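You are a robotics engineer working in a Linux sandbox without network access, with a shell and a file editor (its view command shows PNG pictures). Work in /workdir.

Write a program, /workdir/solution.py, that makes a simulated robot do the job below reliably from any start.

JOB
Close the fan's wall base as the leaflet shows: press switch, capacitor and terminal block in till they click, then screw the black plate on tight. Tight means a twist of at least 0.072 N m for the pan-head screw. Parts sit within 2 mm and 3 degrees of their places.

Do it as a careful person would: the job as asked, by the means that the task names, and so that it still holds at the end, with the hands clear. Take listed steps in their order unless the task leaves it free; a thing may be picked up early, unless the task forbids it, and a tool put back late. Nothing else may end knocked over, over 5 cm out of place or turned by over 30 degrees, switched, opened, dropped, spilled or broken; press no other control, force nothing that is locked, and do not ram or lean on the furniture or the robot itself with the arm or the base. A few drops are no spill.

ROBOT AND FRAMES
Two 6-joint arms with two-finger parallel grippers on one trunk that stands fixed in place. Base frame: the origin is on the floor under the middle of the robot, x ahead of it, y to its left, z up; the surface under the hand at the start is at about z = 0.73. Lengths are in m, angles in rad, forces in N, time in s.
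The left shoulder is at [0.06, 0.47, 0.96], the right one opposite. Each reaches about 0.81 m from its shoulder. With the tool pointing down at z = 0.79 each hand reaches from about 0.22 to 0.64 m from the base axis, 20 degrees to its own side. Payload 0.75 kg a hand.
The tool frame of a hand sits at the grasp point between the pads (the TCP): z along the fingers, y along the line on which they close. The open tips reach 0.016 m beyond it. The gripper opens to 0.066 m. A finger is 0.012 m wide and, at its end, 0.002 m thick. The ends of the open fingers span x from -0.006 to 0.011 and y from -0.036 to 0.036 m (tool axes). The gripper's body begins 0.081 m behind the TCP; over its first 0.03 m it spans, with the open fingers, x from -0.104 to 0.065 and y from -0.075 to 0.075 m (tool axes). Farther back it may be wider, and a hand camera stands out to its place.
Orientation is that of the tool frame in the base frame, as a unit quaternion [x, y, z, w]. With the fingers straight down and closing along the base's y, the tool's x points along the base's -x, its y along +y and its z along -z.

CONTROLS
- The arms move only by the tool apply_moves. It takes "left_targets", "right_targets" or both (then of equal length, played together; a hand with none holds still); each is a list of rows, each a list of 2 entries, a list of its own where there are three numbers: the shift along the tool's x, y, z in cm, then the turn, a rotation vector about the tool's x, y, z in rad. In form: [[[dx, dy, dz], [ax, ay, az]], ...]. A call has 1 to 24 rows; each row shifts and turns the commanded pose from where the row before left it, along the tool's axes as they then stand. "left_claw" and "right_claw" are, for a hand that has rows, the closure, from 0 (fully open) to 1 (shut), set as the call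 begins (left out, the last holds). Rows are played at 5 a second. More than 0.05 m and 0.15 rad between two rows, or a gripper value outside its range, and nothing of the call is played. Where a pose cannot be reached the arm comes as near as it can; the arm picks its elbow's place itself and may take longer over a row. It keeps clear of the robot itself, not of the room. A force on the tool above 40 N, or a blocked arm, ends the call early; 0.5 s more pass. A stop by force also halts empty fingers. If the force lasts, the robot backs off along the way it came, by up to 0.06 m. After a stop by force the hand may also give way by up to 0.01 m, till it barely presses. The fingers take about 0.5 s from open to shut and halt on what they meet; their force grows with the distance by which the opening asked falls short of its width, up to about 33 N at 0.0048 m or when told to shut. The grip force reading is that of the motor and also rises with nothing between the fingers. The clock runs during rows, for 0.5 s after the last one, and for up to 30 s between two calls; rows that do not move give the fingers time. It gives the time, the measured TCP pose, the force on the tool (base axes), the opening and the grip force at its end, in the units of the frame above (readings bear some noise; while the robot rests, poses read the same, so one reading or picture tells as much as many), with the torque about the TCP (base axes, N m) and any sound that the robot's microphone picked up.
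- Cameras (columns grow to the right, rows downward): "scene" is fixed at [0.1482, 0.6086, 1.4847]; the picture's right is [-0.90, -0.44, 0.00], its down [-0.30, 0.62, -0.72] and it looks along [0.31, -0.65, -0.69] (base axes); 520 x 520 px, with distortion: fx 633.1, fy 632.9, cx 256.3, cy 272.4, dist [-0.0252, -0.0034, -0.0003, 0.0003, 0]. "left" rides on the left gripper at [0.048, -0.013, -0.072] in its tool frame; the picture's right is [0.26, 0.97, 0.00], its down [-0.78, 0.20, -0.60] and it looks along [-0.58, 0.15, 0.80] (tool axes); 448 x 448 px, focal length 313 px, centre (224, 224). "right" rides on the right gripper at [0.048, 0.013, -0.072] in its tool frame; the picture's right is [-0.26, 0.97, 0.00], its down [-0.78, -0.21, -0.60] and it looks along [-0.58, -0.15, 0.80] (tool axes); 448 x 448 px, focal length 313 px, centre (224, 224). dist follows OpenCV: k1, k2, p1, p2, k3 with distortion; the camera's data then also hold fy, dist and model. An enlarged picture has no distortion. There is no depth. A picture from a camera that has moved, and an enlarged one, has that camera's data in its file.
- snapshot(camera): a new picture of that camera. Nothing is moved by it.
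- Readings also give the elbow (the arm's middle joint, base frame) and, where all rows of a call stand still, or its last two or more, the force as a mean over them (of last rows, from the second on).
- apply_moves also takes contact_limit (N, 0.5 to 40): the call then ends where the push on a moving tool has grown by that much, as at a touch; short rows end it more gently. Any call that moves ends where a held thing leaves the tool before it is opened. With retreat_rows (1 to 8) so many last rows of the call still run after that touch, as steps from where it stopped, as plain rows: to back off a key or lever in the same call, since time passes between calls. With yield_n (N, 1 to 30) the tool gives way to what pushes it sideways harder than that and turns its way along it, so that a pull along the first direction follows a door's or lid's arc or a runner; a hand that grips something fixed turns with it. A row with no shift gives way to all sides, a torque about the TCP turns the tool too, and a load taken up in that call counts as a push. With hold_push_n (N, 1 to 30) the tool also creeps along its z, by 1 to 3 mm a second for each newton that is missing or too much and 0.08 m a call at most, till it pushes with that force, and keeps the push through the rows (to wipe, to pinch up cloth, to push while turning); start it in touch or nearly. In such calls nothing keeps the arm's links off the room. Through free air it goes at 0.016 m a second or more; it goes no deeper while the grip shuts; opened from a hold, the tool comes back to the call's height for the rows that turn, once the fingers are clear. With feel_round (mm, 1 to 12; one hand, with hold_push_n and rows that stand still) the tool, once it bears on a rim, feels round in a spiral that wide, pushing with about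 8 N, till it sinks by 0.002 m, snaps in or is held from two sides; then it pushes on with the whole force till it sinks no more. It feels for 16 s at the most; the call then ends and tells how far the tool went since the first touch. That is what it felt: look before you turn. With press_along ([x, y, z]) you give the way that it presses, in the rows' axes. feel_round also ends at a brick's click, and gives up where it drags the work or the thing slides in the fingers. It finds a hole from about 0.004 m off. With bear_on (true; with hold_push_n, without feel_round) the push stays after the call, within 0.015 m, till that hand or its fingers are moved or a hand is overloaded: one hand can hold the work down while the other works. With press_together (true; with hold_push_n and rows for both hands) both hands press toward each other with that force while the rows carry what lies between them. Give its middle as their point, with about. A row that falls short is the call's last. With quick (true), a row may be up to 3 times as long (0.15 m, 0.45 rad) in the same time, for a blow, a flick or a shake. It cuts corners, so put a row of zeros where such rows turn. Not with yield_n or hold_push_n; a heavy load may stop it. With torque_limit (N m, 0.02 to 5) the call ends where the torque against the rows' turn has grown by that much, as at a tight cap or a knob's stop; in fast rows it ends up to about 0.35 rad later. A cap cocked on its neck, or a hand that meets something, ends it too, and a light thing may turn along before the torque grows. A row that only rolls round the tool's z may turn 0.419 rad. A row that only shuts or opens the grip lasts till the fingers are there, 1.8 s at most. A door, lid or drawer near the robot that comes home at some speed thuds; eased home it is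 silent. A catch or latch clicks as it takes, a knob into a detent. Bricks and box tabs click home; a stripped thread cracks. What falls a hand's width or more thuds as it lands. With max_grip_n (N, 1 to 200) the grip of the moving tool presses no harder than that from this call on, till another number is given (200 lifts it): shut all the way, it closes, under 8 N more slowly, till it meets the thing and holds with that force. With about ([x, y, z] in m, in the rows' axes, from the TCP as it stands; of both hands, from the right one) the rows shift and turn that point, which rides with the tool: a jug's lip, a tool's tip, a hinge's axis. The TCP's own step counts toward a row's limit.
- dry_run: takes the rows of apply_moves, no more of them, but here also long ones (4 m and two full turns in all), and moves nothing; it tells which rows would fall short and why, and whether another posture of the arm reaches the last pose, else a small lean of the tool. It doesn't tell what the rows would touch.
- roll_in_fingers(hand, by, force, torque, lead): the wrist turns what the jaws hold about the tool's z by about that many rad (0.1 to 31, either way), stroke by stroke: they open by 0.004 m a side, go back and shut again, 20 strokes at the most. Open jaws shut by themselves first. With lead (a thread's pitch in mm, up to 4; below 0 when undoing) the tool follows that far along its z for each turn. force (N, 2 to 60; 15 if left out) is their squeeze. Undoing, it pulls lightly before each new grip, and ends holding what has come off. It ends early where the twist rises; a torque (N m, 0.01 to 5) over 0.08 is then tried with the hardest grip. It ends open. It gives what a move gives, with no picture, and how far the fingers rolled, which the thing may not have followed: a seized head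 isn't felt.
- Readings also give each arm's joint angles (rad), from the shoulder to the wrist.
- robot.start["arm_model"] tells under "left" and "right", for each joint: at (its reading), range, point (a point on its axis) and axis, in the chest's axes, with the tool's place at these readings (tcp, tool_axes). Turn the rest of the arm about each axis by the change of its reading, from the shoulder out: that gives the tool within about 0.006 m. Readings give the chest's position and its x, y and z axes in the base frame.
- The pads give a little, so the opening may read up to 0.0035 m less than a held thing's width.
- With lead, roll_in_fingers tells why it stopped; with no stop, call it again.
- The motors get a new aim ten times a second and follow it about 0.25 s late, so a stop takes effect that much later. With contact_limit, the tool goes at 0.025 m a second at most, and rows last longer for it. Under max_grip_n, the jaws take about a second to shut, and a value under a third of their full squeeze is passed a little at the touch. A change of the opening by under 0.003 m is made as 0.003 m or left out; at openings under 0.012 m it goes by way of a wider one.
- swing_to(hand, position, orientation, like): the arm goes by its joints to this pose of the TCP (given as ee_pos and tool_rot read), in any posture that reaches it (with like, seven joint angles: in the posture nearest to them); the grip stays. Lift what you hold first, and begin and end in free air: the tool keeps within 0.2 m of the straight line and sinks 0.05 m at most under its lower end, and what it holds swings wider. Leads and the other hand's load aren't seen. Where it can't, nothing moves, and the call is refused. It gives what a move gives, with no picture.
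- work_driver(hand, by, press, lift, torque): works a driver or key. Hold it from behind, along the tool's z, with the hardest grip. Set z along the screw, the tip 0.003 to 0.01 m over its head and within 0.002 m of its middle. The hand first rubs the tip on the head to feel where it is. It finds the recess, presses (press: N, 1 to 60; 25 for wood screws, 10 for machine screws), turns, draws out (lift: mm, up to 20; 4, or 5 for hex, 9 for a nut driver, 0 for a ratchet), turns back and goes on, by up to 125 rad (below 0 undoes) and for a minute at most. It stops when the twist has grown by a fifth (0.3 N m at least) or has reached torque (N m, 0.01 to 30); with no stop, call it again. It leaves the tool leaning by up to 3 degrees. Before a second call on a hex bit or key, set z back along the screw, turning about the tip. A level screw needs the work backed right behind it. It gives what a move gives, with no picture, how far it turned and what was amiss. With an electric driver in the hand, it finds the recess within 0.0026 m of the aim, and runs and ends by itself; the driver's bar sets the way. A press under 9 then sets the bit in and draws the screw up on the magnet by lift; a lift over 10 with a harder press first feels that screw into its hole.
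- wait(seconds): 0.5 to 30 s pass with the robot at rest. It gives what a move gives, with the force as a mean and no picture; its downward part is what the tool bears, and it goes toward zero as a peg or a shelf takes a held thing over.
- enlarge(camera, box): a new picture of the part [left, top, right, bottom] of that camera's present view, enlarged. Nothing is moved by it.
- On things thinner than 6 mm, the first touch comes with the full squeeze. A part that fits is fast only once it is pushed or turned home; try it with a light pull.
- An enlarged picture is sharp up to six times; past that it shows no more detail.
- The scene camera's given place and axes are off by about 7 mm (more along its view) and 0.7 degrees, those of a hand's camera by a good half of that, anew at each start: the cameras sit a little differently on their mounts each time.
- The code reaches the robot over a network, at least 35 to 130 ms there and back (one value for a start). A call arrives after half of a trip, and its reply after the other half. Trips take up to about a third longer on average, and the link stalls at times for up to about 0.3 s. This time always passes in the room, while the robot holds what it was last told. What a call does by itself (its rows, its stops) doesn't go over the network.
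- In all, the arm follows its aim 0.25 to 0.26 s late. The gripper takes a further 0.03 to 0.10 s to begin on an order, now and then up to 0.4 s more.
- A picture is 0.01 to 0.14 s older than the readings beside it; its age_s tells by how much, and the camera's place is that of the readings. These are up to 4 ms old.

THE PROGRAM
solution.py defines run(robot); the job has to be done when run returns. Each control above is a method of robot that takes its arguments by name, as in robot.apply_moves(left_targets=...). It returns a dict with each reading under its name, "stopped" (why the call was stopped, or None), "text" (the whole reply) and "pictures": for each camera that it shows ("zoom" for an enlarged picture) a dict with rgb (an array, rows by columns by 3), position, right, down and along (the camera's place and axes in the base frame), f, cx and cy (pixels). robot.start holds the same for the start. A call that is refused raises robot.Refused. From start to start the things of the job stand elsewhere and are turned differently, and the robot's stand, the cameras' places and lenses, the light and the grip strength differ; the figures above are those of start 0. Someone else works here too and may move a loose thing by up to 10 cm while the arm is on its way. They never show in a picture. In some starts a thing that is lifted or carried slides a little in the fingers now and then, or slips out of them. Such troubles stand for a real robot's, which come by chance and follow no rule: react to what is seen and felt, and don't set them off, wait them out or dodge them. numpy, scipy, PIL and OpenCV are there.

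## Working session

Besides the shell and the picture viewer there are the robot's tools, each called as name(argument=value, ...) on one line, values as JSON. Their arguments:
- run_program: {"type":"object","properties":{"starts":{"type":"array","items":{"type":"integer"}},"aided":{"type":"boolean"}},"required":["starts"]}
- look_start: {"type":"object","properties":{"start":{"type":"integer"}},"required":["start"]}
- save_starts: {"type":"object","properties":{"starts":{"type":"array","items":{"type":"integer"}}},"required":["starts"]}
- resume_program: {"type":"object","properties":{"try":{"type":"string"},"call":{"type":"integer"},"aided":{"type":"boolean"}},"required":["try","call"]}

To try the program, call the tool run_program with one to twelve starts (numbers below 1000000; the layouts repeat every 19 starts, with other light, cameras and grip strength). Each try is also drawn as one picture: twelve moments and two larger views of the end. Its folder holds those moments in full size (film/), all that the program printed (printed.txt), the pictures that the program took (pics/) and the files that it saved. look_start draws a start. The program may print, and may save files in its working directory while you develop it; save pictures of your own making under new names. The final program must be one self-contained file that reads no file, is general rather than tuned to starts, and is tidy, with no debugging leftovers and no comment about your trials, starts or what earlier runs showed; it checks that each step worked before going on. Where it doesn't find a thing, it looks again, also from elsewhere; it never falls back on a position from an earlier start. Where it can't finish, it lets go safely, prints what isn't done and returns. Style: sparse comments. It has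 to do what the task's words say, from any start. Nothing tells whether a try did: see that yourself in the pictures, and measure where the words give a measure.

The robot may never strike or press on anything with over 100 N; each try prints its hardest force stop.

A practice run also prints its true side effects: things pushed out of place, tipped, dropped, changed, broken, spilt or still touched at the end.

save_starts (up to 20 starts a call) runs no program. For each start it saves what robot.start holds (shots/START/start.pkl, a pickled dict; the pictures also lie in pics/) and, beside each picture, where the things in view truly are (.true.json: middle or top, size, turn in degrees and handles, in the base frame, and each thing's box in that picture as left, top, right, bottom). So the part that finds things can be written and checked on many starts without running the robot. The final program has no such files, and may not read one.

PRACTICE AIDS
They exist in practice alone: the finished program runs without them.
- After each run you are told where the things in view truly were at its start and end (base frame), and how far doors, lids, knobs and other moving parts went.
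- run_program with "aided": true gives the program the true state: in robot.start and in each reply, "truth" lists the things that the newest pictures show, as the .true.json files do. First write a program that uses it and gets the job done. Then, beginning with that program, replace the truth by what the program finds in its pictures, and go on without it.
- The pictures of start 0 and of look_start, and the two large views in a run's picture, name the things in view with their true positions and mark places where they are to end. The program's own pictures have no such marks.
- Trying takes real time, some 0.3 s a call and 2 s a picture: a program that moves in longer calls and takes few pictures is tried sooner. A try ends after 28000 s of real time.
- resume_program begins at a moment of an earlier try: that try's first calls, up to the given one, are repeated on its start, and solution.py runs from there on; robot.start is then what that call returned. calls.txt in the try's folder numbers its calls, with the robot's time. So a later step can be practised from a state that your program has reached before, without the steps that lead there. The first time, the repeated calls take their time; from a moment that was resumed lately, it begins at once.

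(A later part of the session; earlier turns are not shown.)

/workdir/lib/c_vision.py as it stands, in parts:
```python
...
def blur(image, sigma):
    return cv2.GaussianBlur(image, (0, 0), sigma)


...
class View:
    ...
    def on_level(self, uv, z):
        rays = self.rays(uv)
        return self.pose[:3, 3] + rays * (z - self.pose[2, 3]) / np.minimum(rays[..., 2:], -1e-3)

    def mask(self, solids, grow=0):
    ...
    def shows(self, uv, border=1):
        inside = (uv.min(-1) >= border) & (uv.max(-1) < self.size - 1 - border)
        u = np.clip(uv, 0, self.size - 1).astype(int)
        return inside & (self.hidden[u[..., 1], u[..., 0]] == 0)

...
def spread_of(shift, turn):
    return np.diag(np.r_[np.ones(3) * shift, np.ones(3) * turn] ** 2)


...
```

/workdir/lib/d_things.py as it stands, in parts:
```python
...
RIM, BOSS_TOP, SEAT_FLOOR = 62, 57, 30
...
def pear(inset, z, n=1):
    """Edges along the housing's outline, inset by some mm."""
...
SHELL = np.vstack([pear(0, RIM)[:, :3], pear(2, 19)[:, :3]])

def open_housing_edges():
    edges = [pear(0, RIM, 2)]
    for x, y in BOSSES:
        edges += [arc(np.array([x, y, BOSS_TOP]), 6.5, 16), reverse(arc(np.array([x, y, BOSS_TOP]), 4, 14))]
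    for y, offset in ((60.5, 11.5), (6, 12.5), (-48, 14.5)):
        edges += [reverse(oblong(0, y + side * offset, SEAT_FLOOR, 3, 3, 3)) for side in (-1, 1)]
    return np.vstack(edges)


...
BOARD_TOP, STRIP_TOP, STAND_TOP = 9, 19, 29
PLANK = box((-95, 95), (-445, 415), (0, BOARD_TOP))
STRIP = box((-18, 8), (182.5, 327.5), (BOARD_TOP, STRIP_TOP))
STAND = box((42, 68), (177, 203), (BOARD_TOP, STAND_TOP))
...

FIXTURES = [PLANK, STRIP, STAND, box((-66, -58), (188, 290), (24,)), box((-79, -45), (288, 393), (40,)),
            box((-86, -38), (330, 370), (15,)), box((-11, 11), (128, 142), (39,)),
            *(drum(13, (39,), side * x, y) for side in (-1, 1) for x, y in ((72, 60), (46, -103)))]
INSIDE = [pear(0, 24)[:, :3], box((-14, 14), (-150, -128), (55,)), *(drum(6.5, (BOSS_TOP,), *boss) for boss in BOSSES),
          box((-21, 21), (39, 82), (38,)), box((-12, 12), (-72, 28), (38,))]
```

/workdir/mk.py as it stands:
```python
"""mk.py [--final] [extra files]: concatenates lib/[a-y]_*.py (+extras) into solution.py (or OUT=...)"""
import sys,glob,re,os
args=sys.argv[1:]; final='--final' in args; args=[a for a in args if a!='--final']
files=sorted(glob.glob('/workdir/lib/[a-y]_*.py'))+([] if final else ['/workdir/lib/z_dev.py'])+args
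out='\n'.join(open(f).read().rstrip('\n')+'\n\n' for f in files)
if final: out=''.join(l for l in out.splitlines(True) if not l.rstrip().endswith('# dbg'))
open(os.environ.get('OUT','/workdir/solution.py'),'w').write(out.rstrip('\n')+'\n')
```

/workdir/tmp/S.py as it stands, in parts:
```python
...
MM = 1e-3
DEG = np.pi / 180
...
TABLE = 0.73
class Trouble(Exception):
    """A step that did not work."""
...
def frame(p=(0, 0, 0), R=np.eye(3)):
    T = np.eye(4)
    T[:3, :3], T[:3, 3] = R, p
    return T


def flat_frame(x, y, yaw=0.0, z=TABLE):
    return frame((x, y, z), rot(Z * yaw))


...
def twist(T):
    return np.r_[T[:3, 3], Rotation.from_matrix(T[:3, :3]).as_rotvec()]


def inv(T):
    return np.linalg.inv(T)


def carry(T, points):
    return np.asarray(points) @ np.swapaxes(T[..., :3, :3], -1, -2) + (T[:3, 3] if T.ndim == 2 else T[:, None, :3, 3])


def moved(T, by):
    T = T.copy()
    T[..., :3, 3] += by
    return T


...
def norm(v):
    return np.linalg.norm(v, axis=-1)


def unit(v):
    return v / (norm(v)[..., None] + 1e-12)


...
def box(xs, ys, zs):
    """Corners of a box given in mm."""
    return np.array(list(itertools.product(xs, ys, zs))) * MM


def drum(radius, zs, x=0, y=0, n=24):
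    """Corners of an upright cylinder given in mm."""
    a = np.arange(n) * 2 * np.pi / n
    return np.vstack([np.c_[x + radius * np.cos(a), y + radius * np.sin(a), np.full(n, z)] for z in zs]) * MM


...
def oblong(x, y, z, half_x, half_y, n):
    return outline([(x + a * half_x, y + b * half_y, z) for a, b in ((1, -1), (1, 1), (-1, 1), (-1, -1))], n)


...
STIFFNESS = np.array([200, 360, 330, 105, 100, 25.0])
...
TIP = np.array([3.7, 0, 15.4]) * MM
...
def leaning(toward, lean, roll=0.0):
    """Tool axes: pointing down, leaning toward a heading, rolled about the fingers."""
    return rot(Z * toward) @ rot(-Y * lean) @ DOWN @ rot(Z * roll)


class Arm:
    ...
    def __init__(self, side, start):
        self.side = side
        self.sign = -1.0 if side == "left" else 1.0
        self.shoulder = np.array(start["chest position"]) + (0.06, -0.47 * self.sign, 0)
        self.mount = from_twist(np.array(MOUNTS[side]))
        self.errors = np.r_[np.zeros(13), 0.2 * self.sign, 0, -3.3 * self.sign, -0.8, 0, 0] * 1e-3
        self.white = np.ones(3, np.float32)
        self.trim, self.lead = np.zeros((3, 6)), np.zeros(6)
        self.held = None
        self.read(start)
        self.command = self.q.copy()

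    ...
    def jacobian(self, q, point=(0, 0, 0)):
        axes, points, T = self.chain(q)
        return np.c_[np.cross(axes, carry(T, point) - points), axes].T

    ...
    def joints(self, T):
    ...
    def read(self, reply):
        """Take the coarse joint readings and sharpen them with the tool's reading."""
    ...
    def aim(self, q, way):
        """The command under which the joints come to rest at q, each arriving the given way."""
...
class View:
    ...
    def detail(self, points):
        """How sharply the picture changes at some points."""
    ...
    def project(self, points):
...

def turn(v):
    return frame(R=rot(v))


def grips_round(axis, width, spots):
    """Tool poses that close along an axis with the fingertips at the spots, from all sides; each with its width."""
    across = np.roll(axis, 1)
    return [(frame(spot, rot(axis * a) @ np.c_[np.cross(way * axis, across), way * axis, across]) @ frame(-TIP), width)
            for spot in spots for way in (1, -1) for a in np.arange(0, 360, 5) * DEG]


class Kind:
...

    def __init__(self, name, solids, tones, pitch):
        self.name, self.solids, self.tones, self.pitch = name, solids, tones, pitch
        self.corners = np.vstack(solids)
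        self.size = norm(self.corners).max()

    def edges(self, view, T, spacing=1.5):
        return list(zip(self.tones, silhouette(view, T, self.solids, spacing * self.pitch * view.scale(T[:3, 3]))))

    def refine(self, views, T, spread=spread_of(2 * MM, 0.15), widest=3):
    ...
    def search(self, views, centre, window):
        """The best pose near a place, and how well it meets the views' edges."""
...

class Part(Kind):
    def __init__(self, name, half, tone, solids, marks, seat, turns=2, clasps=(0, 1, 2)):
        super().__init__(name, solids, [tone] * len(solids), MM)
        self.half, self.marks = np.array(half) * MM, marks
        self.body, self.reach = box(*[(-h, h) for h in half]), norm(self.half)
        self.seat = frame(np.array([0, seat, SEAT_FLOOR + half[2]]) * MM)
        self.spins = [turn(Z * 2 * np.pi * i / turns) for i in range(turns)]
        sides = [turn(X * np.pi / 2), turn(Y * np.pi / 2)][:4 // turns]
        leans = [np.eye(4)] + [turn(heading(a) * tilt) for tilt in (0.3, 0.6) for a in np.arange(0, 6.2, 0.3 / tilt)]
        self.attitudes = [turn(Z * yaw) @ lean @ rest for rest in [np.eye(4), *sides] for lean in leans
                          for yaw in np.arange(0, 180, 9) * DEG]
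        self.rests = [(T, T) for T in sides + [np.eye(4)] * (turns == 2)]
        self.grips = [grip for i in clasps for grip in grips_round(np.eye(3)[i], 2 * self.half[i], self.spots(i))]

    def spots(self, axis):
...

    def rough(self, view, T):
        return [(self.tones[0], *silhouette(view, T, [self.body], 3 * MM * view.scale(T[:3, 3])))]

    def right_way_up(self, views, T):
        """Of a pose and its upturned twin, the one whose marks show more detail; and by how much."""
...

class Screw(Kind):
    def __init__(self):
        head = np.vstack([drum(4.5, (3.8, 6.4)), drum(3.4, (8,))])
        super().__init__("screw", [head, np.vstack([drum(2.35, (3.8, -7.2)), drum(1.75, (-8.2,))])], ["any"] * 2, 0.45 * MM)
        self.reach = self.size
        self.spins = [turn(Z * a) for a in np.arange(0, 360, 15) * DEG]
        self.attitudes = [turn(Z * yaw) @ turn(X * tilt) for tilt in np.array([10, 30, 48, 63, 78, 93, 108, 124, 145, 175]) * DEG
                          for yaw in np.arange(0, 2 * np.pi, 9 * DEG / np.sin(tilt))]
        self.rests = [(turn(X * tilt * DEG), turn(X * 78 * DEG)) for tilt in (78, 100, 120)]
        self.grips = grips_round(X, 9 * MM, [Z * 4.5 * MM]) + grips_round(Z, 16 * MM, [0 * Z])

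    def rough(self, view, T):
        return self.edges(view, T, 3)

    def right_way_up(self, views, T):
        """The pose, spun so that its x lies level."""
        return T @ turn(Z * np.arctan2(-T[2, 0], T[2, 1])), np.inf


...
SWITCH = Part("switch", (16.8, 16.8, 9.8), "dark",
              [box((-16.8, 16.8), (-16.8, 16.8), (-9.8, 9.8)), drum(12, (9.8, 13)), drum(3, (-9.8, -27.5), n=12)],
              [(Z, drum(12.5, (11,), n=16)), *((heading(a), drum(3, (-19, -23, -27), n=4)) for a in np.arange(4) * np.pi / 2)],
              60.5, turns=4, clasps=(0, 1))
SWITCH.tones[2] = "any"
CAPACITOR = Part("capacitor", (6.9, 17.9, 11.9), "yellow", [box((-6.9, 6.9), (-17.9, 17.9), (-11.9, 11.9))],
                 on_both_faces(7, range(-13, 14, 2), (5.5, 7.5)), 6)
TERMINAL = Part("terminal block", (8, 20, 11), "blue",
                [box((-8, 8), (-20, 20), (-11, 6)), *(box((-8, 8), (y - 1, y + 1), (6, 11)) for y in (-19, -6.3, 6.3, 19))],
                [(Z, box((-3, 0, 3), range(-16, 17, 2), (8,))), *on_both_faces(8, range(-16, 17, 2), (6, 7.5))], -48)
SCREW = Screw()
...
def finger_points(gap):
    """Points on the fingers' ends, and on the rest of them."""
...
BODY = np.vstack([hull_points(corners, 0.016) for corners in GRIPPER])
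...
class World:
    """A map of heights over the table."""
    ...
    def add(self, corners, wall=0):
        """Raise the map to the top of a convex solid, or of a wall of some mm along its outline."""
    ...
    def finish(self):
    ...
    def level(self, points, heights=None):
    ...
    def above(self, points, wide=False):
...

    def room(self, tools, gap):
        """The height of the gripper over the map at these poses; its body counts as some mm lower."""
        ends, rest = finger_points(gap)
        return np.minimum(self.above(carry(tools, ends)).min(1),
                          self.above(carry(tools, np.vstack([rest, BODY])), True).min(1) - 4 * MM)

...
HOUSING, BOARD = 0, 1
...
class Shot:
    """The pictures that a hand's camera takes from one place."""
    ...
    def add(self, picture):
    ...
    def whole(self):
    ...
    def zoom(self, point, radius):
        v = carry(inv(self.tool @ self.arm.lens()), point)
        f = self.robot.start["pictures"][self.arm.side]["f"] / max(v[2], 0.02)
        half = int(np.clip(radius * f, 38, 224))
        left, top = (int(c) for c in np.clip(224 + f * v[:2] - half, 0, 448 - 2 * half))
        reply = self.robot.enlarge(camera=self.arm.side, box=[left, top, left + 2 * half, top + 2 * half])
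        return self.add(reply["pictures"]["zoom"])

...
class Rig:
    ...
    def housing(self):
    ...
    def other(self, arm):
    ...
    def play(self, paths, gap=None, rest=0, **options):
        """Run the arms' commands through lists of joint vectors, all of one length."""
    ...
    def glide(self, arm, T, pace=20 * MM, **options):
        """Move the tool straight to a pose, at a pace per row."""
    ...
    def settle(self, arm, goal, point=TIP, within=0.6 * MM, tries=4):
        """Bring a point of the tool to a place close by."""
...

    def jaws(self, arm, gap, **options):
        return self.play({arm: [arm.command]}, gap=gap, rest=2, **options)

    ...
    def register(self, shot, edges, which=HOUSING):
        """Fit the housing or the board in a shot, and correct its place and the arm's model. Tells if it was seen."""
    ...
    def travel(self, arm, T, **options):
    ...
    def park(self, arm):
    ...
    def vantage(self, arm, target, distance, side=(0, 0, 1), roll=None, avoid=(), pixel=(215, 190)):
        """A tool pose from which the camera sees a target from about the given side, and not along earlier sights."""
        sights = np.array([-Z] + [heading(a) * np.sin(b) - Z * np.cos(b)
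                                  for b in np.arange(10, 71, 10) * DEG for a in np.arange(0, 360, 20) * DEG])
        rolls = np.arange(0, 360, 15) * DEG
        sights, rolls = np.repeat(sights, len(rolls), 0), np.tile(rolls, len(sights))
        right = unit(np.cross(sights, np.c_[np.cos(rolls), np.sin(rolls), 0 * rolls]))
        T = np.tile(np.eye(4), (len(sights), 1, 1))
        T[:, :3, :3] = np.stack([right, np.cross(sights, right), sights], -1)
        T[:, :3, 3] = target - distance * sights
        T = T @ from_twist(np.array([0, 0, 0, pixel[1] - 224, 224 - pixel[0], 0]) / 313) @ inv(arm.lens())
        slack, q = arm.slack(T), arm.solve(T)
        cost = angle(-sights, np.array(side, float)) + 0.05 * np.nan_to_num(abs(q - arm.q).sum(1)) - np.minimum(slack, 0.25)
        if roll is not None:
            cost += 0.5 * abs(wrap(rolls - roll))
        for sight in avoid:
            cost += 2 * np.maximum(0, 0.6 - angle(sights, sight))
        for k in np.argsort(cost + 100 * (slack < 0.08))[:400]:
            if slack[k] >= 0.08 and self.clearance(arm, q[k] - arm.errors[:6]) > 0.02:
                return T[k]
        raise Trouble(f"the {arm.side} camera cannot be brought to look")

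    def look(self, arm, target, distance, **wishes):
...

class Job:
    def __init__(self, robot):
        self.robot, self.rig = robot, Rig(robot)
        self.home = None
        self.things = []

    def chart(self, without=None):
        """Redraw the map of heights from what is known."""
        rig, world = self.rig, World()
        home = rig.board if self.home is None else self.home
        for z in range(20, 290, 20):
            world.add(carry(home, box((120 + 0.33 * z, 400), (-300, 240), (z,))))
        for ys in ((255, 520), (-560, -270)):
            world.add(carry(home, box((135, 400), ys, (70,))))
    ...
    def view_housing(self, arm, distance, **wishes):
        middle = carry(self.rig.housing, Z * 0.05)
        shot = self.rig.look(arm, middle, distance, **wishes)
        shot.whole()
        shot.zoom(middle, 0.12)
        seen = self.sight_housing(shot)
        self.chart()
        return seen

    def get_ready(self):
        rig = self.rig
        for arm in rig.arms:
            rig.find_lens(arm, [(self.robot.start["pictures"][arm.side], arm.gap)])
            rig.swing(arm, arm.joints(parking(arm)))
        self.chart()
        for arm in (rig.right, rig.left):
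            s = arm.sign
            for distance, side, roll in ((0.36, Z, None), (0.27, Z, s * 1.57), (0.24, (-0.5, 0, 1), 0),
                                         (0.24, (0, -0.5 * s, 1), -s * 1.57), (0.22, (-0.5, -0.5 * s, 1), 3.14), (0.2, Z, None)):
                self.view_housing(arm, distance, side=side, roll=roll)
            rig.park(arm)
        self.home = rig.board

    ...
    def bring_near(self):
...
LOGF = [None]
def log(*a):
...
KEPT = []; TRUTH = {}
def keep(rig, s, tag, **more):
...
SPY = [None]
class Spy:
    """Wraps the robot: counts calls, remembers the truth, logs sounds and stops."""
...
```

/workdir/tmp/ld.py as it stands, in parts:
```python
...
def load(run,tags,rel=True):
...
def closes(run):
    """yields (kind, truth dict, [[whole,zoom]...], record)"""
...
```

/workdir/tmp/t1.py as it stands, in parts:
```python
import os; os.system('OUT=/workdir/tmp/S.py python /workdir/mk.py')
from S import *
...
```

View /workdir/tmp/out.png

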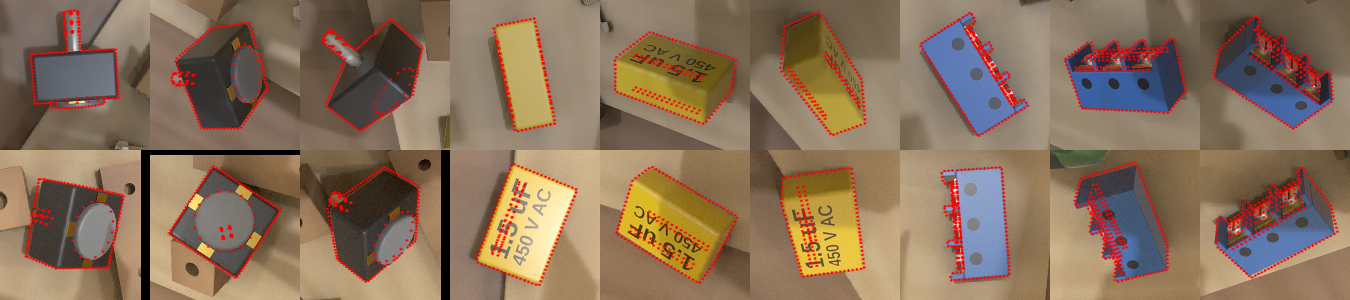

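```bash
cd /workdir; python - <<'E'
p='lib/e_world.py'; s=open(p).read()
a=s.index('    def room(self'); 
s=s[:a]+'''    def rooms(self, tools, gap):
        """The height over the map of the fingers' ends, and of the rest of the gripper, at these poses."""
        ends, rest = finger_points(gap)
        return self.above(carry(tools, ends)).min(1), self.above(carry(tools, np.vstack([rest, BODY])), True).min(1)

    def room(self, tools, gap):
        ends, rest = self.rooms(tools, gap)
        return np.minimum(ends, rest - 4 * MM)

    def hides(self, point, sights):
        """Which sights to a point the map blocks."""
        return (self.above(point - sights[:, None] * np.arange(24, 120, 3)[:, None] * MM, True) < 0).any(1)
'''
open(p,'w').write(s)
p='lib/f_rig.py'; s=open(p).read()
s=s.replace('''        if roll is not None:
            cost +=''','''        cost += 2 * self.world.hides(target, sights)
        if roll is not None:
            cost +=''')
s=s.replace('''    def jaws(self''','''    def lean_on(self, arm, force, point=TIP, start=None, rows=3):
        """Bear on what the tool touches with about this force, and with no other."""
        q = arm.q if start is None else start
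        give = arm.jacobian(q, point)[:3].T @ force / STIFFNESS
        goal = arm.aim(q, np.sign(give) * (abs(give) > 0.002)) + give
        return self.play({arm: np.linspace(arm.command, goal, rows + 1)[1:]}, rest=1)

    def jaws(self''')
open(p,'w').write(s)
p='lib/c_vision.py'; s=open(p).read()
s+='''

def blobs(view, tone, sigma, floor, covered):
    """Pixels where a tone stands out from its surroundings, the strongest first."""
    image, seen = view.tone(tone), (1 - (view.hidden | covered)).astype(np.float32)
    near, far = (blur(image * seen, s) / (blur(seen, s) + 0.01) for s in (sigma, 2.5 * sigma))
    response = (near - far) * (blur(seen, sigma) > 0.7)
    v, u = np.nonzero((response > floor) & (response == cv2.dilate(response, np.ones((int(3 * sigma) | 1,) * 2))))
    log("blobs", tone, np.sort(response[v, u])[::-1][:8])  # dbg
    return np.c_[u, v][np.argsort(-response[v, u])]
'''
open(p,'w').write(s)
p='lib/d_types.py'; s=open(p).read()
s=s.replace('''        self.grips = [grip for i in clasps for grip in grips_round(np.eye(3)[i], 2 * self.half[i], self.spots(i))]
''','''        self.set_grips([grip for i in clasps for grip in grips_round(np.eye(3)[i], 2 * self.half[i], self.spots(i))])
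''')
s=s.replace('''        self.grips = grips_round(X, 9 * MM, [Z * 4.5 * MM]) + grips_round(Z, 16 * MM, [0 * Z])
''','''        self.set_grips(grips_round(X, 9 * MM, [Z * 5 * MM]) + grips_round(Z, 16 * MM, [0 * Z]))
''')
s=s.replace('''    def edges(self, view, T, spacing''','''    def set_grips(self, grips):
        self.grips, self.widths = (np.array(column) for column in zip(*grips))

    def edges(self, view, T, spacing''')
s=s.replace("np.c_[np.cross(way * axis, across), way * axis, across]) @ frame(-TIP), width)","np.c_[np.cross(way * axis, across), way * axis, across]) @ frame(BITE * Z - TIP), width)")
s=s.replace("def turn(v):","BITE = 1.5 * MM\n\n\ndef turn(v):")
s=s.replace('''    def __init__(self, name, solids, tones, pitch):
        self.name, self.solids, self.tones, self.pitch = name, solids, tones, pitch''','''    def __init__(self, name, solids, tones, pitch, blob):
        self.name, self.solids, self.tones, self.pitch, self.blob = name, solids, tones, pitch, blob''')
s=s.replace("[tone] * len(solids), MM)","[tone] * len(solids), MM, (tone, 7 * MM, 0.1))").replace('["any"] * 2, 0.45 * MM)','["any"] * 2, 0.45 * MM,\n                         ("light", 2.2 * MM, 0.04))')
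s=s.replace('SWITCH.tones[2] = "any"','SWITCH.tones[2], SWITCH.blob = "any", ("grey", 7 * MM, 0.1)')
s+='''PARTS = SWITCH, CAPACITOR, TERMINAL


class Thing:
    def __init__(self, kind, pose):
        self.kind, self.pose = kind, pose

    @property
    def place(self):
        return self.pose[:3, 3]

    def solids(self):
        return [carry(self.pose, corners) for corners in self.kind.solids]
'''
open(p,'w').write(s)
E
cat > lib/g_bench.py <<'E'
# What lies where

class Bench:
    """Knows the things on the table, and looks for them."""

    def __init__(self, robot):
        self.robot, self.rig = robot, Rig(robot)
        self.home = None
        self.loose, self.fitted = [], []
        self.closed = False

    def chart(self, without=None):
        """Redraw the map of heights from what is known."""
        rig, world = self.rig, World()
        home = rig.board if self.home is None else self.home
        places = [carry(inv(home), thing.place) / MM for thing in self.loose]
        foot = max([120] + [min(x + 25, 150) for x, y, _ in places if y < 250])
        for z in range(20, 290, 20):
            world.add(carry(home, box((foot + 0.33 * (z - 20), 400), (-300, 240), (z,))))
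        for ys in ((255, 520), (-560, -270)):
            world.add(carry(home, box((max(foot, 140), 400), ys, (60,))))
        for corners in FIXTURES:
            world.add(carry(rig.board, corners))
        for corners in INSIDE + (LID if self.closed else []):
            world.add(carry(rig.housing, corners))
        world.add(carry(rig.housing, pear(1.5, RIM)[:, :3]), wall=4)
        solids = [carry(rig.housing, corners) for thing in self.fitted for corners in thing.solids()]
        for corners in solids + [corners for thing in self.loose if thing is not without for corners in thing.solids()]:
            world.add(corners)
        rig.world = world.finish()

    def housing_edges(self, view, T):
        if self.closed:
            return closed_housing_edges()
        return [("light", open_housing_edges(len(self.fitted)))]

    def view_housing(self, arm, distance, **wishes):
        middle = carry(self.rig.housing, Z * 0.05)
        shot = self.rig.look(arm, middle, distance, **wishes)
        shot.whole()
        shot.zoom(middle, 0.12)
        seen = self.rig.register(shot, self.housing_edges)
        self.chart()
        return seen

    def missing(self, kind):
        return (4 if kind is SCREW else 1) - sum(thing.kind is kind for thing in self.loose + self.fitted)

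    def notice(self, shot, kind):
        """Add the things of a kind that a shot newly shows."""
        rig, view = self.rig, shot.views[0]
        tone, size, floor = kind.blob
        known = [carry(rig.housing, SHELL), *(carry(rig.board, corners) for corners in DRIVER),
                 *(corners for thing in self.loose for corners in thing.solids())]
        scale = view.f / (view.pose[2, 3] - TABLE)
        for uv in blobs(view, tone, size * scale, floor, view.mask(known, 2 * MM * scale))[:3 + 2 * self.missing(kind)]:
            place = view.on_level(uv, TABLE + BOARD_TOP * MM + 0.5 * kind.reach)
            ground = rig.world.level(place)
            if not self.missing(kind) or ground > TABLE + 0.035 or any(norm(t.place - place) < 0.008 for t in self.loose):
                continue
            place = view.on_level(uv, min(ground, TABLE + STRIP_TOP * MM) + 0.5 * kind.reach)
            zoom = shot.zoom(place, 1.8 * kind.size)
            pose, share, score = kind.search([zoom], place, (0.6 * kind.reach, 0.6 * kind.reach, 0))
            log("notice", kind.name, place * 1000, "share %.2f score %.2f" % (share, score))  # dbg
            if share > 0.5 and score > kind.plain:
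                self.loose.append(Thing(kind, pose))
                self.chart()

    def survey(self, kinds, near=None):
        """Look over the table from place after place, till all things of these kinds are found."""
        rig = self.rig
        spots = [carry(rig.board, (0, y, 0.015)) for y in (0.19, 0.33)]
        spots += [np.array([x, self.home[1, 3] + y, 0.745]) for x in (self.home[0, 3] + 0.09, 0.28) for y in (0.2, 0.34)]
        spots += [carry(rig.board, (x, y, 0.015)) for y in (0.26, 0.1, 0.4, -0.06) for x in (0.11, -0.11)]
        if near is not None:
            spots = [near] + sorted(spots, key=lambda spot: norm(spot - near))
        for side, spot in itertools.product((Z, (-0.4, 0.4, 1)), spots):
            if not any(self.missing(kind) for kind in kinds):
                return
            shot = rig.look(rig.left, spot, 0.25, side=side)
            shot.whole()
            rig.register(shot, board_edges, BOARD)
            self.chart()
            for kind in (*PARTS, SCREW):
                if self.missing(kind):
                    self.notice(shot, kind)
            keep(rig, shot, "survey")  # dbg

    def locate(self, thing):
        """Measure a thing's pose from several sides. Tells whether it is still there."""
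        rig, kind, views, sights = self.rig, thing.kind, [], []
        self.chart(thing)
        for side in (Z, (-0.7, 0.4, 1), (-0.4, -0.7, 1), (0.6, 0.3, 0.8), (-1, 0, 0.7)):
            shot = rig.look(rig.left, thing.place, 0.16, side=side, avoid=sights)
            views.append(shot.zoom(thing.place, 1.3 * kind.size + 0.01))
            keep(rig, shot, "close", kind=kind.name, pose=thing.pose)  # dbg
            sights.append(unit(thing.place - views[-1].pose[:3, 3]))
            if len(views) >= 3:
                pose, share, score = kind.search(views, thing.place, (0.01, 0.01, 0.012))
                sure = kind.right_way_up(views, pose)[1]
                log("locate", kind.name, pose[:3, 3] * 1000, pose[:3, 2], "share %.2f score %.2f sure %.2f" % (share, score, sure))  # dbg
                if share < 0.4:
                    break
                if share > 0.55 and sure > 0.1 or len(views) == 5:
                    thing.pose = pose
                    return True
        self.loose.remove(thing)
        self.chart()
        return False

    def find(self, kind):
        """A loose thing of a kind, freshly measured."""
        near = None
        for _ in range(4):
            if not any(thing.kind is kind for thing in self.loose):
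                self.survey([kind], near)
            thing = next((thing for thing in self.loose if thing.kind is kind), None)
            if thing is None:
                break
            if self.locate(thing):
                return thing
            near = thing.place
        raise Trouble(f"the {kind.name} is nowhere to be seen")
E
python - <<'E'
p='/workdir/lib/d_things.py'; s=open(p).read()
s=s.replace("def open_housing_edges():","def open_housing_edges(filled):")
s=s.replace("(6, 12.5), (-48, 14.5)):","(6, 12.5), (-48, 14.5))[filled:]:")
s=s.replace('''FIXTURES = [PLANK, STRIP, STAND, box((-66, -58), (188, 290), (24,)), box((-79, -45), (288, 393), (40,)),
            box((-86, -38)''','''DRIVER = [box((-66, -58), (186, 290), (14, 24)), box((-79, -45), (286, 395), (BOARD_TOP, 40))]
FIXTURES = [PLANK, STRIP, STAND, *DRIVER, box((-86, -38)''')
s+='''

PLATE_TOP = 60
HANGER = box((-15, 15), (-15, 35), (PLATE_TOP, 75))
LID = [np.vstack([pear(3.5, z)[:, :3] for z in (BOSS_TOP, PLATE_TOP)]), HANGER]
LABEL = oblong(0, 80, 60.3, 15, 28, 10)
'''
open(p,'w').write(s)
p='/workdir/lib/d_types.py'; s=open(p).read()
s=s.replace('class Part(Kind):\n','class Part(Kind):\n    plain, give = 0.25, 0.0\n\n').replace('class Screw(Kind):\n','class Screw(Kind):\n    plain, give = 0.3, 2 * MM\n\n')
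open(p,'w').write(s)
E
cat > lib/h_hand.py <<'E'
# Picking up and putting down

OPENING = 9 * MM


class Hand:
    """Handles the small things with the left arm."""

    def __init__(self, bench):
        self.bench, self.rig, self.arm = bench, bench.rig, bench.rig.left
        self.thing = self.hold = None

    def ease(self, kind, pose, among=True):
        """How easy each grip is on a thing at a pose: 1 at best, below 0 where it cannot be had."""
        tools, ease = pose @ kind.grips, np.full(len(kind.grips), -1.0)
        k = np.nonzero(among & (tools[:, 2, 2] < -0.55))[0]
        slack = np.minimum(self.arm.slack(tools[k]), self.arm.slack(moved(tools[k], Z * 0.045))) - 0.03
        for width in np.unique(kind.widths[k[slack > 0]]):
            chosen = (slack > 0) & (kind.widths[k] == width)
            T = tools[k[chosen]]
            ends, rest = self.rig.world.rooms(T, width + OPENING)
            wider = self.rig.world.above(carry(T, finger_points(width + OPENING + 5 * MM)[0]), False).min(1)
            margins = slack[chosen] / 0.15, (ends + kind.give) / (2.5 * MM - 0.7 * kind.give), (rest - 3 * MM) / (8 * MM)
            least = np.minimum(np.min(margins, 0), 1)
            ease[k[chosen]] = least * np.where(least > 0, (1 - 0.3 * (wider < -kind.give)) * (0.85 - 0.15 * T[:, 2, 2]), 1)
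        return ease * (1 - 0.1 * norm(carry(kind.grips, TIP[None] - BITE * Z)[:, 0]) / (6 * MM) * (kind is not SCREW))

    def clearings(self):
        """Some free, level places where a thing can be put down and taken anew."""
        world = self.rig.world
        spots = np.array([(x, y, 0) for x in np.arange(0.3, 0.62, 0.02) for y in np.arange(0.12, 0.44, 0.02)])
        rings = spots[:, None] + np.vstack([drum(r, (0,), n=20) for r in (0, 8, 17, 27)])
        levels = world.level(rings, world.wide)
        spots[:, 2] = levels[:, 0]
        board = carry(inv(self.rig.board), spots) / MM
        safe = np.where(spots[:, 2] > TABLE + MM, board[:, 1] < 370, spots[:, 1] < self.bench.home[1, 3] + 0.5)
        spots = spots[(np.ptp(world.level(rings), axis=1) < MM) & (levels.max(1) < spots[:, 2] + MM) & (spots[:, 2] < TABLE + 0.012) & safe]
        crowd = np.maximum(0, world.level(spots[:, None] + np.vstack([drum(r, (0,)) for r in (45, 70, 110)]), world.wide) - spots[:, 2:])
        chosen = []
        for spot in spots[np.argsort(crowd.mean(1) + 0.03 * norm(spots - (0.45, 0.25, TABLE)))]:
            if len(chosen) < 3 and all(norm(spot - other) > 0.07 for other in chosen):
                chosen.append(spot)
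        return chosen

    def plan(self, thing, goals):
        """The thing's pose, a grip on it, and where to put it on the way to a goal; None for the goal itself."""
        kind = thing.kind
        poses = [thing.pose @ spin for spin in (kind.spins if kind is SCREW and abs(thing.pose[2, 2]) > 0.9 else kind.spins[:1])]
        eases = np.array([self.ease(kind, pose) for pose in poses])
        here, spin = eases.max(0), eases.argmax(0)
        last = np.max([self.ease(kind, goal, kind.fitting) for goal in goals], 0)
        options = [(np.minimum(here, last), None)]
        if options[0][0].max() < 0.5:
            stages = []
            for spot, (release, rest), yaw in itertools.product(self.clearings(), kind.rests, np.arange(0, 360, 20) * DEG):
                put, lying = (moved(turn(Z * yaw) @ T, spot - Z * carry(T, kind.corners)[:, 2].min()) for T in (release, rest))
                stages += [(put @ s, lying @ s) for s in (kind.spins if kind is not SCREW else kind.spins[:1])]
            takes = [self.ease(kind, lying, last > 0) for _, lying in stages]
            onward = np.array([np.minimum(take, last).max() for take in takes])
            for (put, _), value in zip(stages, onward):
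                if value > 0:
                    options.append((0.5 * np.minimum(np.minimum(here, self.ease(kind, put, here > 0)), value), put))
            if max(value.max() for value, _ in options) <= 0:
                options += [(0.2 * np.minimum(here, self.ease(kind, put, here > 0)), put) for put, _ in stages]
        values, put = max(options, key=lambda option: option[0].max())
        k = values.argmax()
        log("plan", kind.name, "direct %.2f chosen %.2f here %.2f last %.2f" % (options[0][0].max(), values[k], here.max(), last.max()),  # dbg
            "lean %.0f" % (np.arccos(-(poses[spin[k]] @ kind.grips[k])[2, 2]) / DEG), None if put is None else twist(put))  # dbg
        if values[k] <= 0:
            raise Trouble(f"the {kind.name} cannot be gripped where it lies")
        return poses[spin[k]], k, put

    def pick(self, thing, pose, k):
        rig, arm, kind = self.rig, self.arm, thing.kind
        grip, width = kind.grips[k], kind.widths[k]
        rig.travel(arm, moved(pose @ grip, Z * 0.045), gap=width + OPENING)
        rig.glide(arm, moved(pose @ grip, Z * (kind.reach + 0.006)), pace=10 * MM, rest=1)
        shot = Shot(self.bench.robot, arm)
        seen, _, share = kind.refine([shot.zoom(pose[:3, 3], 1.5 * kind.size)], pose, spread_of(1.5 * MM, 0.03), 4)
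        keep(rig, shot, "pregrasp", kind=kind.name, pose=seen)  # dbg
        log("pregrasp", (seen - pose)[:3, 3] * 1000, "share %.2f" % share)  # dbg
        if share < 0.35:
            raise Trouble(f"the {kind.name} is not where it was")
        tool = moved(pose @ grip, (seen - pose)[:3, 3] * (1, 1, 0))
        tool = moved(tool, Z * max(0, 0.3 * MM - rig.world.rooms(tool[None], width + OPENING)[0][0]).clip(0, kind.give + MM))
        self.lower(carry(tool, TIP), TIP)
        rig.jaws(arm, 0.0)
        log("grip %.1f of %.1f" % (arm.gap / MM, width / MM), (carry(arm.pose(), TIP) - carry(tool, TIP)) * 1000)  # dbg
        if not width - 4 * MM < arm.gap < width + 3 * MM:
            raise Trouble(f"the fingers did not close on the {kind.name}")
        self.thing, self.hold = thing, inv(arm.pose()) @ moved(pose, (seen - pose)[:3, 3])
        self.hold[1, 3] = inv(grip)[1, 3]
        self.bench.loose.remove(thing)
        rig.glide(arm, moved(arm.pose(), Z * 0.045), pace=10 * MM, rest=1)
        self.check_hold()

    def lower(self, goal, point, within=0.8 * MM):
        """Bring a point of the tool straight down to a goal."""
        rig, arm = self.rig, self.arm
        for height in (10, 5, 2):
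            if carry(arm.pose(), point)[2] > goal[2] + (height + 1) * MM:
                rig.settle(arm, goal + Z * height * MM, point, 1.5 * within, 2)
        rig.settle(arm, goal, point, within)

    def check_hold(self):
        """Measure how the thing sits in the fingers."""
        arm, kind = self.arm, self.thing.kind
        shot = Shot(self.bench.robot, arm)
        pose = shot.tool @ self.hold
        view = shot.zoom(pose[:3, 3], 1.3 * kind.size)
        axes = block_diag(*[self.hold[:3, :3].T] * 2)
        spread = axes @ np.diag([2 * MM, 0.4 * MM, 2 * MM, 0.03, 0.1, 0.04]) ** 2 @ axes.T
        seen, _, share = kind.refine([view], pose, spread, 4)
        keep(self.rig, shot, "hold", kind=kind.name, pose=seen)  # dbg
        log("hold", twist(inv(shot.tool) @ seen @ inv(self.hold))[3:] / DEG, ((inv(shot.tool) @ seen) - self.hold)[:3, 3] * 1000, "share %.2f gap %.1f" % (share, arm.gap / MM))  # dbg
        if share < 0.35 or arm.gap < 3 * MM:
            raise Trouble(f"the {kind.name} has slipped")
        self.hold = inv(shot.tool) @ seen
        arm.held = carry(self.hold, kind.corners)
        return shot

    def bring(self, pose, rise):
        """Carry the thing to some height over a pose, and look at it there."""
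        self.rig.travel(self.arm, moved(pose, Z * max(rise + 0.025, 0.045)) @ inv(self.hold))
        self.rig.glide(self.arm, moved(pose, Z * rise) @ inv(self.hold), pace=10 * MM, rest=1)
        return self.check_hold()

    def let_go(self):
        rig, arm = self.rig, self.arm
        pose = arm.pose() @ self.hold
        rig.jaws(arm, arm.gap + OPENING)
        thing, self.thing, arm.held = self.thing, None, None
        thing.pose = pose
        rig.glide(arm, moved(arm.pose(), Z * 0.045), pace=8 * MM)
        return thing

    def put_down(self, pose):
        self.bring(pose, 0.012)
        self.rig.glide(self.arm, moved(pose, Z * 0.008) @ inv(self.hold))
        self.lower(pose[:3, 3], self.hold[:3, 3], 1.5 * MM)
        self.bench.loose.insert(0, self.let_go())

    def fetch(self, kind, goals):
        """Take up a thing of a kind in a grip that lets it be fitted at one of the goals."""
        for _ in range(5):
            thing = self.bench.find(kind)
            pose, k, put = self.plan(thing, goals())
            self.pick(thing, pose, k)
            if put is None:
                return max(goals(), key=lambda goal: self.ease(kind, goal, np.arange(len(kind.grips)) == k)[k])
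            self.put_down(put)
        raise Trouble(f"the {kind.name} cannot be turned upright")
E
python - <<'E'
p='/workdir/lib/d_types.py'; s=open(p).read()
s=s.replace('''        self.grips, self.widths = (np.array(column) for column in zip(*grips))
''','''        self.grips, self.widths = (np.array(column) for column in zip(*grips))
        self.fitting = abs(self.grips[:, 2, 1]) < 0.5
''')
open(p,'w').write(s)
p='/workdir/lib/h_job.py'; s=open(p).read()
a=s.index('class Job:'); b=s.index('    def get_ready')
s=s[:a]+'''class Job:
    def __init__(self, robot):
        self.robot, self.bench = robot, Bench(robot)
        self.rig, self.hand = self.bench.rig, Hand(self.bench)

'''+s[b:]
s=s.replace('self.chart()','self.bench.chart()').replace('self.view_housing','self.bench.view_housing').replace('self.home =','self.bench.home =')
s+='''        for arm in (self.rig.right, self.rig.left):
            for side in (Z, (-0.5, -0.5 * arm.sign, 1)):
                self.bench.view_housing(arm, 0.25, side=side)
            if arm is self.rig.right:
                self.rig.park(arm)

    def set_in(self, kind):
        """Put a part into its seat."""
        rig, hand, arm = self.rig, self.hand, self.rig.left
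        goal = inv(rig.housing) @ hand.fetch(kind, lambda: [moved(rig.housing @ kind.seat @ spin, Z * 3 * MM) for spin in kind.spins])
        rise = 5 * MM - kind.corners[:, 2].min() - kind.half[2] + 8 * MM
        shot = hand.bring(rig.housing @ goal, rise)
        goal = rig.housing @ goal
        rig.glide(arm, moved(goal, Z * (rise - 3 * MM)) @ inv(hand.hold))
        foot = carry(hand.hold, -Z * kind.half[2])
        for height in np.arange(rise - 4 * MM, 3 * MM, -5 * MM):
            rig.settle(arm, carry(goal, Z * (height - kind.half[2])), foot, 0.8 * MM, 3)
            log("down", carry(inv(rig.housing), carry(arm.pose(), foot)) * 1000)  # dbg
        for force in (3, 6, 9):
            rig.lean_on(arm, -Z * force, foot)
            log("lean", force, carry(inv(rig.housing), carry(arm.pose(), foot)) * 1000)  # dbg
        rig.lean_on(arm, -Z * 0.5, foot)
        hand.let_go()
        self.bench.fitted.append(Thing(kind, kind.seat))
        self.bench.chart()

    def press_home(self, kind):
        rig, arm = self.rig, self.rig.left
        top = carry(rig.housing @ kind.seat, Z * kind.corners[:, 2].max())
        tools = np.array([frame(top, leaning(toward, lean, roll)) @ frame(-TIP) for toward in np.arange(0, 360, 15) * DEG
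                          for lean in np.arange(0, 36, 5) * DEG for roll in (0, np.pi)])
        slack = np.minimum(arm.slack(tools), arm.slack(moved(tools, Z * 0.03)))
        tool = tools[np.argmax(np.minimum(slack, 0.3) - 0.5 * np.arccos(-tools[:, 2, 2]))]
        rig.travel(arm, moved(tool, Z * 0.03), gap=0.0)
        rig.glide(arm, moved(tool, Z * 0.012), pace=8 * MM)
        self.hand.lower(top + Z * 5 * MM, TIP)
        q = arm.joints(moved(arm.pose(), -Z * 4 * MM))
        for force in range(3, 50, 3):
            reply = rig.lean_on(arm, -Z * force, start=q, rows=1)
            log("press", force, (carry(arm.pose(), TIP) - top) * 1000, reply["left_contact_force"])  # dbg
            if "click" in reply["text"]:
                break
        rig.lean_on(arm, -Z * 0.5)
        rig.glide(arm, moved(arm.pose(), Z * 0.04))
'''
open('/workdir/lib/j_job.py','w').write(s)
import os; os.remove(p)
E
cat > tmp/x4.py <<'E'
def run(robot):
    LOGF[0]=open('out.txt','w'); robot=Spy(robot); job=Job(robot); rig=job.rig
    try:
        job.get_ready(); job.bring_near(); log('dragged',rig.places,robot.n,robot.time)
        job.bench.survey((*PARTS,SCREW)); log('surveyed',robot.n,robot.time)
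        for kind in PARTS:
            job.set_in(kind); 
            s=rig.look(rig.left,carry(rig.housing@kind.seat,0*Z),.16,side=(-.6,.3,1)); s.zoom(carry(rig.housing@kind.seat,0*Z),.05); keep(rig,s,'set',kind=kind.name,pose=rig.housing@kind.seat)
            job.press_home(kind); log('done',kind.name,robot.n,robot.time)
            s=rig.look(rig.left,carry(rig.housing@kind.seat,0*Z),.16,side=(-.6,.3,1)); s.zoom(carry(rig.housing@kind.seat,0*Z),.05); keep(rig,s,'set',kind=kind.name,pose=rig.housing@kind.seat)
    except Exception:
        import traceback; log(traceback.format_exc())
    finally:
        pickle.dump(KEPT,open('log.pkl','wb')); log('end',robot.n,robot.time)
E
python mk.py tmp/x4.py; OUT=tmp/S.py python mk.py
cat > tmp/t26.py <<'E'
from ld import *
class R: start=pickle.load(open('shots/2/start.pkl','rb'))
job=Job(R()); b=job.bench; rig=job.rig
for run,hy in (('018_start2',(.52,-.19)),('018_start12',(.55,-.05))):
    C=list(closes(run)); rig.places=C[0][3]['places']; b.home=flat_frame(*hy)
    b.loose=[Thing(k,k.search([v[1] for v in V],np.array(t['centre']),(.014,.014,.008))[0]) for k,t,V,d in C]
    for th in b.loose[:3]:
        b.chart(th); t0=time.time(); k=th.kind
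        job.hand.plan(th,[moved(rig.housing@k.seat@s,Z*.003) for s in k.spins]); print(time.time()-t0)
E
python tmp/t26.py
```

```text
plan switch direct -0.61 chosen 0.24 here 0.94 last 1.00 lean 2 [ 0.3   0.24  0.75 -1.57 -0.   -0.  ]
0.3856830596923828
plan capacitor direct 1.00 chosen 1.00 here 1.00 last 1.00 lean 2 None
0.03821086883544922
plan terminal block direct -0.12 chosen 0.44 here 1.00 last 0.99 lean 35 [ 0.5   0.38  0.76 -1.5   0.55 -0.55]
1.752169132232666
plan switch direct 0.92 chosen 0.92 here 1.00 last 1.00 lean 15 None
0.06216692924499512
plan capacitor direct -0.90 chosen 0.41 here 1.00 last 1.00 lean 17 [ 0.5   0.28  0.75 -0.82  1.41  0.82]
1.3880751132965088
plan terminal block direct -0.90 chosen 0.44 here 1.00 last 1.00 lean 43 [ 0.48  0.32  0.76  1.29 -1.08 -1.08]
1.2037100791931152
```

run_program(starts=[12], aided=true)

```text
start 12: the program ran to its end; ended at 176 s after 98 calls; force stops 0; side effects: none; picture: runs/019_start12/film.png
truly, at the start (base frame, m): black hanger plate middle [0.563, -0.353, 0.748], turned -90.0 degrees; rotary switch block middle [0.599, 0.154, 0.761], turned 50.0 degrees; plug-in capacitor middle [0.651, 0.237, 0.746], turned 73.0 degrees; terminal block middle [0.553, 0.341, 0.747], turned 9.0 degrees; pan-head screw middle [0.478, 0.106, 0.742], turned -168.0 degrees; pan-head screw middle [0.661, 0.09, 0.738], turned 21.0 degrees; pan-head screw middle [0.63, 0.307, 0.742], turned -28.0 degrees; pan-head screw middle [0.53, 0.123, 0.742], turned -171.0 degrees; green screwdriver middle [0.501, 0.247, 0.754], turned -90.0 degrees; open base housing middle [0.563, -0.054, 0.769], turned -90.0 degrees; cradle board middle [0.563, -0.058, 0.749], turned -90.0 degrees
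truly, at the end (base frame, m): black hanger plate middle [0.411, -0.286, 0.748], turned -93.0 degrees; rotary switch block middle [0.462, 0.227, 0.755], turned 66.0 degrees; plug-in capacitor middle [0.527, 0.299, 0.746], turned 71.0 degrees; terminal block middle [0.434, 0.408, 0.747], turned 6.0 degrees; pan-head screw middle [0.347, 0.176, 0.742], turned -171.0 degrees; pan-head screw middle [0.509, 0.37, 0.742], turned -30.0 degrees; pan-head screw middle [0.4, 0.191, 0.742], turned -174.0 degrees; green screwdriver middle [0.377, 0.316, 0.754], turned -93.0 degrees; open base housing middle [0.424, 0.013, 0.769], turned -93.0 degrees; cradle board middle [0.424, 0.009, 0.749], turned -93.0 degrees; blue shorts middle [0.802, 0.333, 0.763], its own corners (two of the hem, then the upper outer ends) [[0.854, 0.324, 0.731], [0.849, 0.441, 0.731], [0.741, 0.455, 0.733], [0.714, 0.306, 0.733]], the middle of its top edge [0.786, 0.411, 0.731], 18% lying open
```

```bash
cd /workdir; sed -n '/dragged/,$p' runs/019_start12/out.txt | cut -c1-200 | head -120
```

```text
dragged [[ 0.42  0.02 -0.06]
 [ 0.42  0.02 -0.06]] 74 149.2
register left 1 unsure 2.7 share 0.97 odd 3.1
blobs grey [0.49 0.43 0.13 0.12]
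notice switch [447.28 230.77 751.85] share 0.90 score 0.39
blobs yellow [0.32]
notice capacitor [518.8  288.15 750.29] share 0.94 score 0.59
blobs blue [0.18]
notice terminal block [196.99 235.41 742.09] share 1.00 score 0.33
blobs light [0.31 0.28 0.25 0.17 0.15 0.14 0.14 0.13]
notice screw [504.66 373.68 743.35] share 0.57 score 0.32
notice screw [395.1  185.4  743.35] share 0.78 score 0.41
notice screw [342.55 172.33 743.35] share 0.89 score 0.47
notice screw [515.24 189.49 743.35] share 0.36 score 0.21
notice screw [474.31 246.08 743.35] share 0.30 score 0.26
notice screw [341.65 307.76 743.35] share 0.38 score 0.28
notice screw [436.43 152.16 743.35] share 0.37 score 0.33
notice screw [481.97 425.45 743.35] share 0.00 score 0.27
notice screw [452.3  275.48 743.35] share 0.19 score 0.19
notice screw [335.67 102.44 743.35] share 0.67 score 0.36
surveyed 89 152.4
locate switch [452.51 225.82 758.61] [-0.58  0.32  0.75] share 0.65 score 0.35 sure 0.39
plan switch direct 0.92 chosen 0.92 here 1.00 last 1.00 lean 17 None
pregrasp [ 0.53 -0.41 -0.46] share 0.93
Traceback (most recent call last):
  File "solution.py", line 1535, in run
    job.set_in(kind);
    ~~~~~~~~~~^^^^^^
  File "solution.py", line 1456, in set_in
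    goal = inv(rig.housing) @ hand.fetch(kind, lambda: [moved(rig.housing @ kind.seat @ spin, Z * 3 * MM) for spin in kind.spins])
                              ~~~~~~~~~~^^^^^^^^^^^^^^^^^^^^^^^^^^^^^^^^^^^^^^^^^^^^^^^^^^^^^^^^^^^^^^^^^^^^^^^^^^^^^^^^^^^^^^^^^^
  File "solution.py", line 1384, in fetch
    self.pick(thing, pose, k)
    ~~~~~~~~~^^^^^^^^^^^^^^^^
  File "solution.py", line 1321, in pick
    tool = moved(tool, Z * max(0, 0.3 * MM - rig.world.rooms(tool[None], width + OPENING)[0][0]).clip(0, kind.give + MM))
                           ^^^^^^^^^^^^^^^^^^^^^^^^^^^^^^^^^^^^^^^^^^^^^^^^^^^^^^^^^^^^^^^^^^^^^^^^^^
AttributeError: 'int' object has no attribute 'clip'

end 98 175.7
```

```bash
cd /workdir; python - <<'E'
def sub(p,*pairs):
    s=open(p).read()
    for a,b in zip(pairs[::2],pairs[1::2]):
        assert s.count(a)==1,(p,a,s.count(a)); s=s.replace(a,b)
    open(p,'w').write(s)
import inspect
open('ed.py','w').write('''def sub(p,*pairs):
    p='/workdir/lib/'+p if '/' not in p else p; s=open(p).read()
    for a,b in zip(pairs[::2],pairs[1::2]):
        assert s.count(a)==1,(p,a,s.count(a)); s=s.replace(a,b)
    open(p,'w').write(s)
def redef(p,name,text):
    """replace a def/class (by its header start) with text"""
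    p='/workdir/lib/'+p; L=open(p).read().split('\\n'); i=[k for k,l in enumerate(L) if l.lstrip().startswith(name)]; assert len(i)==1,(name,i); i=i[0]
    ind=len(L[i])-len(L[i].lstrip()); j=i+1
    while j<len(L) and (not L[j].strip() or len(L[j])-len(L[j].lstrip())>ind): j+=1
    while not L[j-1].strip(): j-=1
    if not text.strip():
        while j<len(L) and not L[j].strip(): j+=1
        L[i:j]=[]
    else: L[i:j]=text.strip('\\n').split('\\n')
    open(p,'w').write('\\n'.join(L).rstrip('\\n')+'\\n')
''')
from ed import *
sub('h_hand.py',"Z * max(0, 0.3 * MM - rig.world.rooms(tool[None], width + OPENING)[0][0]).clip(0, kind.give + MM))","Z * np.clip(0.3 * MM - rig.world.rooms(tool[None], width + OPENING)[0][0], 0, kind.give + MM))")
sub('b_arm.py',"        self.white = np.ones(3, np.float32)\n","        self.white, self.f = np.ones(3, np.float32), start[\"pictures\"][side][\"f\"]\n")
sub('f_rig.py','self.robot.start["pictures"][self.arm.side]["f"] / max','self.arm.f / max')
sub('g_bench.py','''            log("notice", kind.name, place * 1000, "share %.2f score %.2f" % (share, score))  # dbg
            if share > 0.5 and score > kind.plain:''','''            log("notice", kind.name, place * 1000, "share %.2f score %.2f body %.2f" % (share, score, kind.body_in(zoom, pose)))  # dbg
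            if share > 0.5 and score > kind.plain and kind.body_in(zoom, pose) > 1:''',
 "ground > TABLE + 0.035 or","ground > TABLE + 0.035 or place[0] < 0.21 or")
sub('d_types.py','''    def rough(self, view, T):
        return [(self''','''    def body_in(self, view, T):
        """Above 1 where the inside of its outline has its colour."""
        inside = view.mask([carry(T, 0.8 * self.body)]) > view.hidden
        r, g, b = np.median(view.rgb[inside], axis=0) + 5 if inside.sum() > 20 else (1, 1, 0.6)
        return {"dark": b / r / 0.7 * min(1, 150 / g), "yellow": g / b / 1.7, "blue": b / r / 1.3}[self.tones[0]]

    def rough(self, view, T):
        return [(self''','''    def rough(self, view, T):
        return self.edges''','''    def body_in(self, view, T):
        """Above 1 where the inside of its outline glitters."""
        points = carry(T, np.outer(np.arange(-6, 7), Z * MM))
        return np.percentile(view.detail(points) * view.shows(view.project(points)), 30) / 0.1

    def rough(self, view, T):
        return self.edges''')
E
cat >> lib/z_dev.py <<'E'
def save(job, name):
    import io
    class P(pickle.Pickler):
        def persistent_id(self, o):
            if isinstance(o, Spy): return 'robot'
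            if isinstance(o, World): return 'world'
            if isinstance(o, Kind): return o.name
            if isinstance(o, View): return 'view'
            if isinstance(o, type) and o.__name__ in globals() and o is globals()[o.__name__] and o.__module__ not in ('numpy', 'builtins'): return 'class ' + o.__name__
    f = io.BytesIO(); P(f).dump(job); open(name + '.ck', 'wb').write(f.getvalue()); log('checkpoint', name, 'call', SPY[0].n, 'time', SPY[0].time)
def restore(robot):
    import io, base64
    class U(pickle.Unpickler):
        def persistent_load(self, k):
            if k.startswith('class '): return globals()[k[6:]]
            return {'robot': robot, 'world': None, 'view': None, **{o.name: o for o in globals().values() if isinstance(o, Kind)}}[k]
    job = U(io.BytesIO(base64.b64decode(STATE))).load()
    for shot, *_ in job.rig.sightings: shot.views = []
    job.bench.chart(); return job
E
python - <<'E'
s=open('/workdir/mk.py').read()
s=s.replace("files=sorted","ck=[a for a in args if a.endswith('.ck')]; args=[a for a in args if a not in ck]\nfiles=sorted")
s=s.replace("if final:","import base64\nif not final: out+='STATE=%r\\n'%(base64.b64encode(open(ck[0],'rb').read()) if ck else None)\nif final:")
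open('/workdir/mk.py','w').write(s)
E
sed -i "s/log('surveyed',robot.n,robot.time)/save(job,'surveyed')/; s/log('done',kind.name,robot.n,robot.time)/log('done',kind.name,robot.n,robot.time)/" tmp/x4.py; python mk.py tmp/x4.py; OUT=tmp/S.py python mk.py
```

```text
(no output)
```

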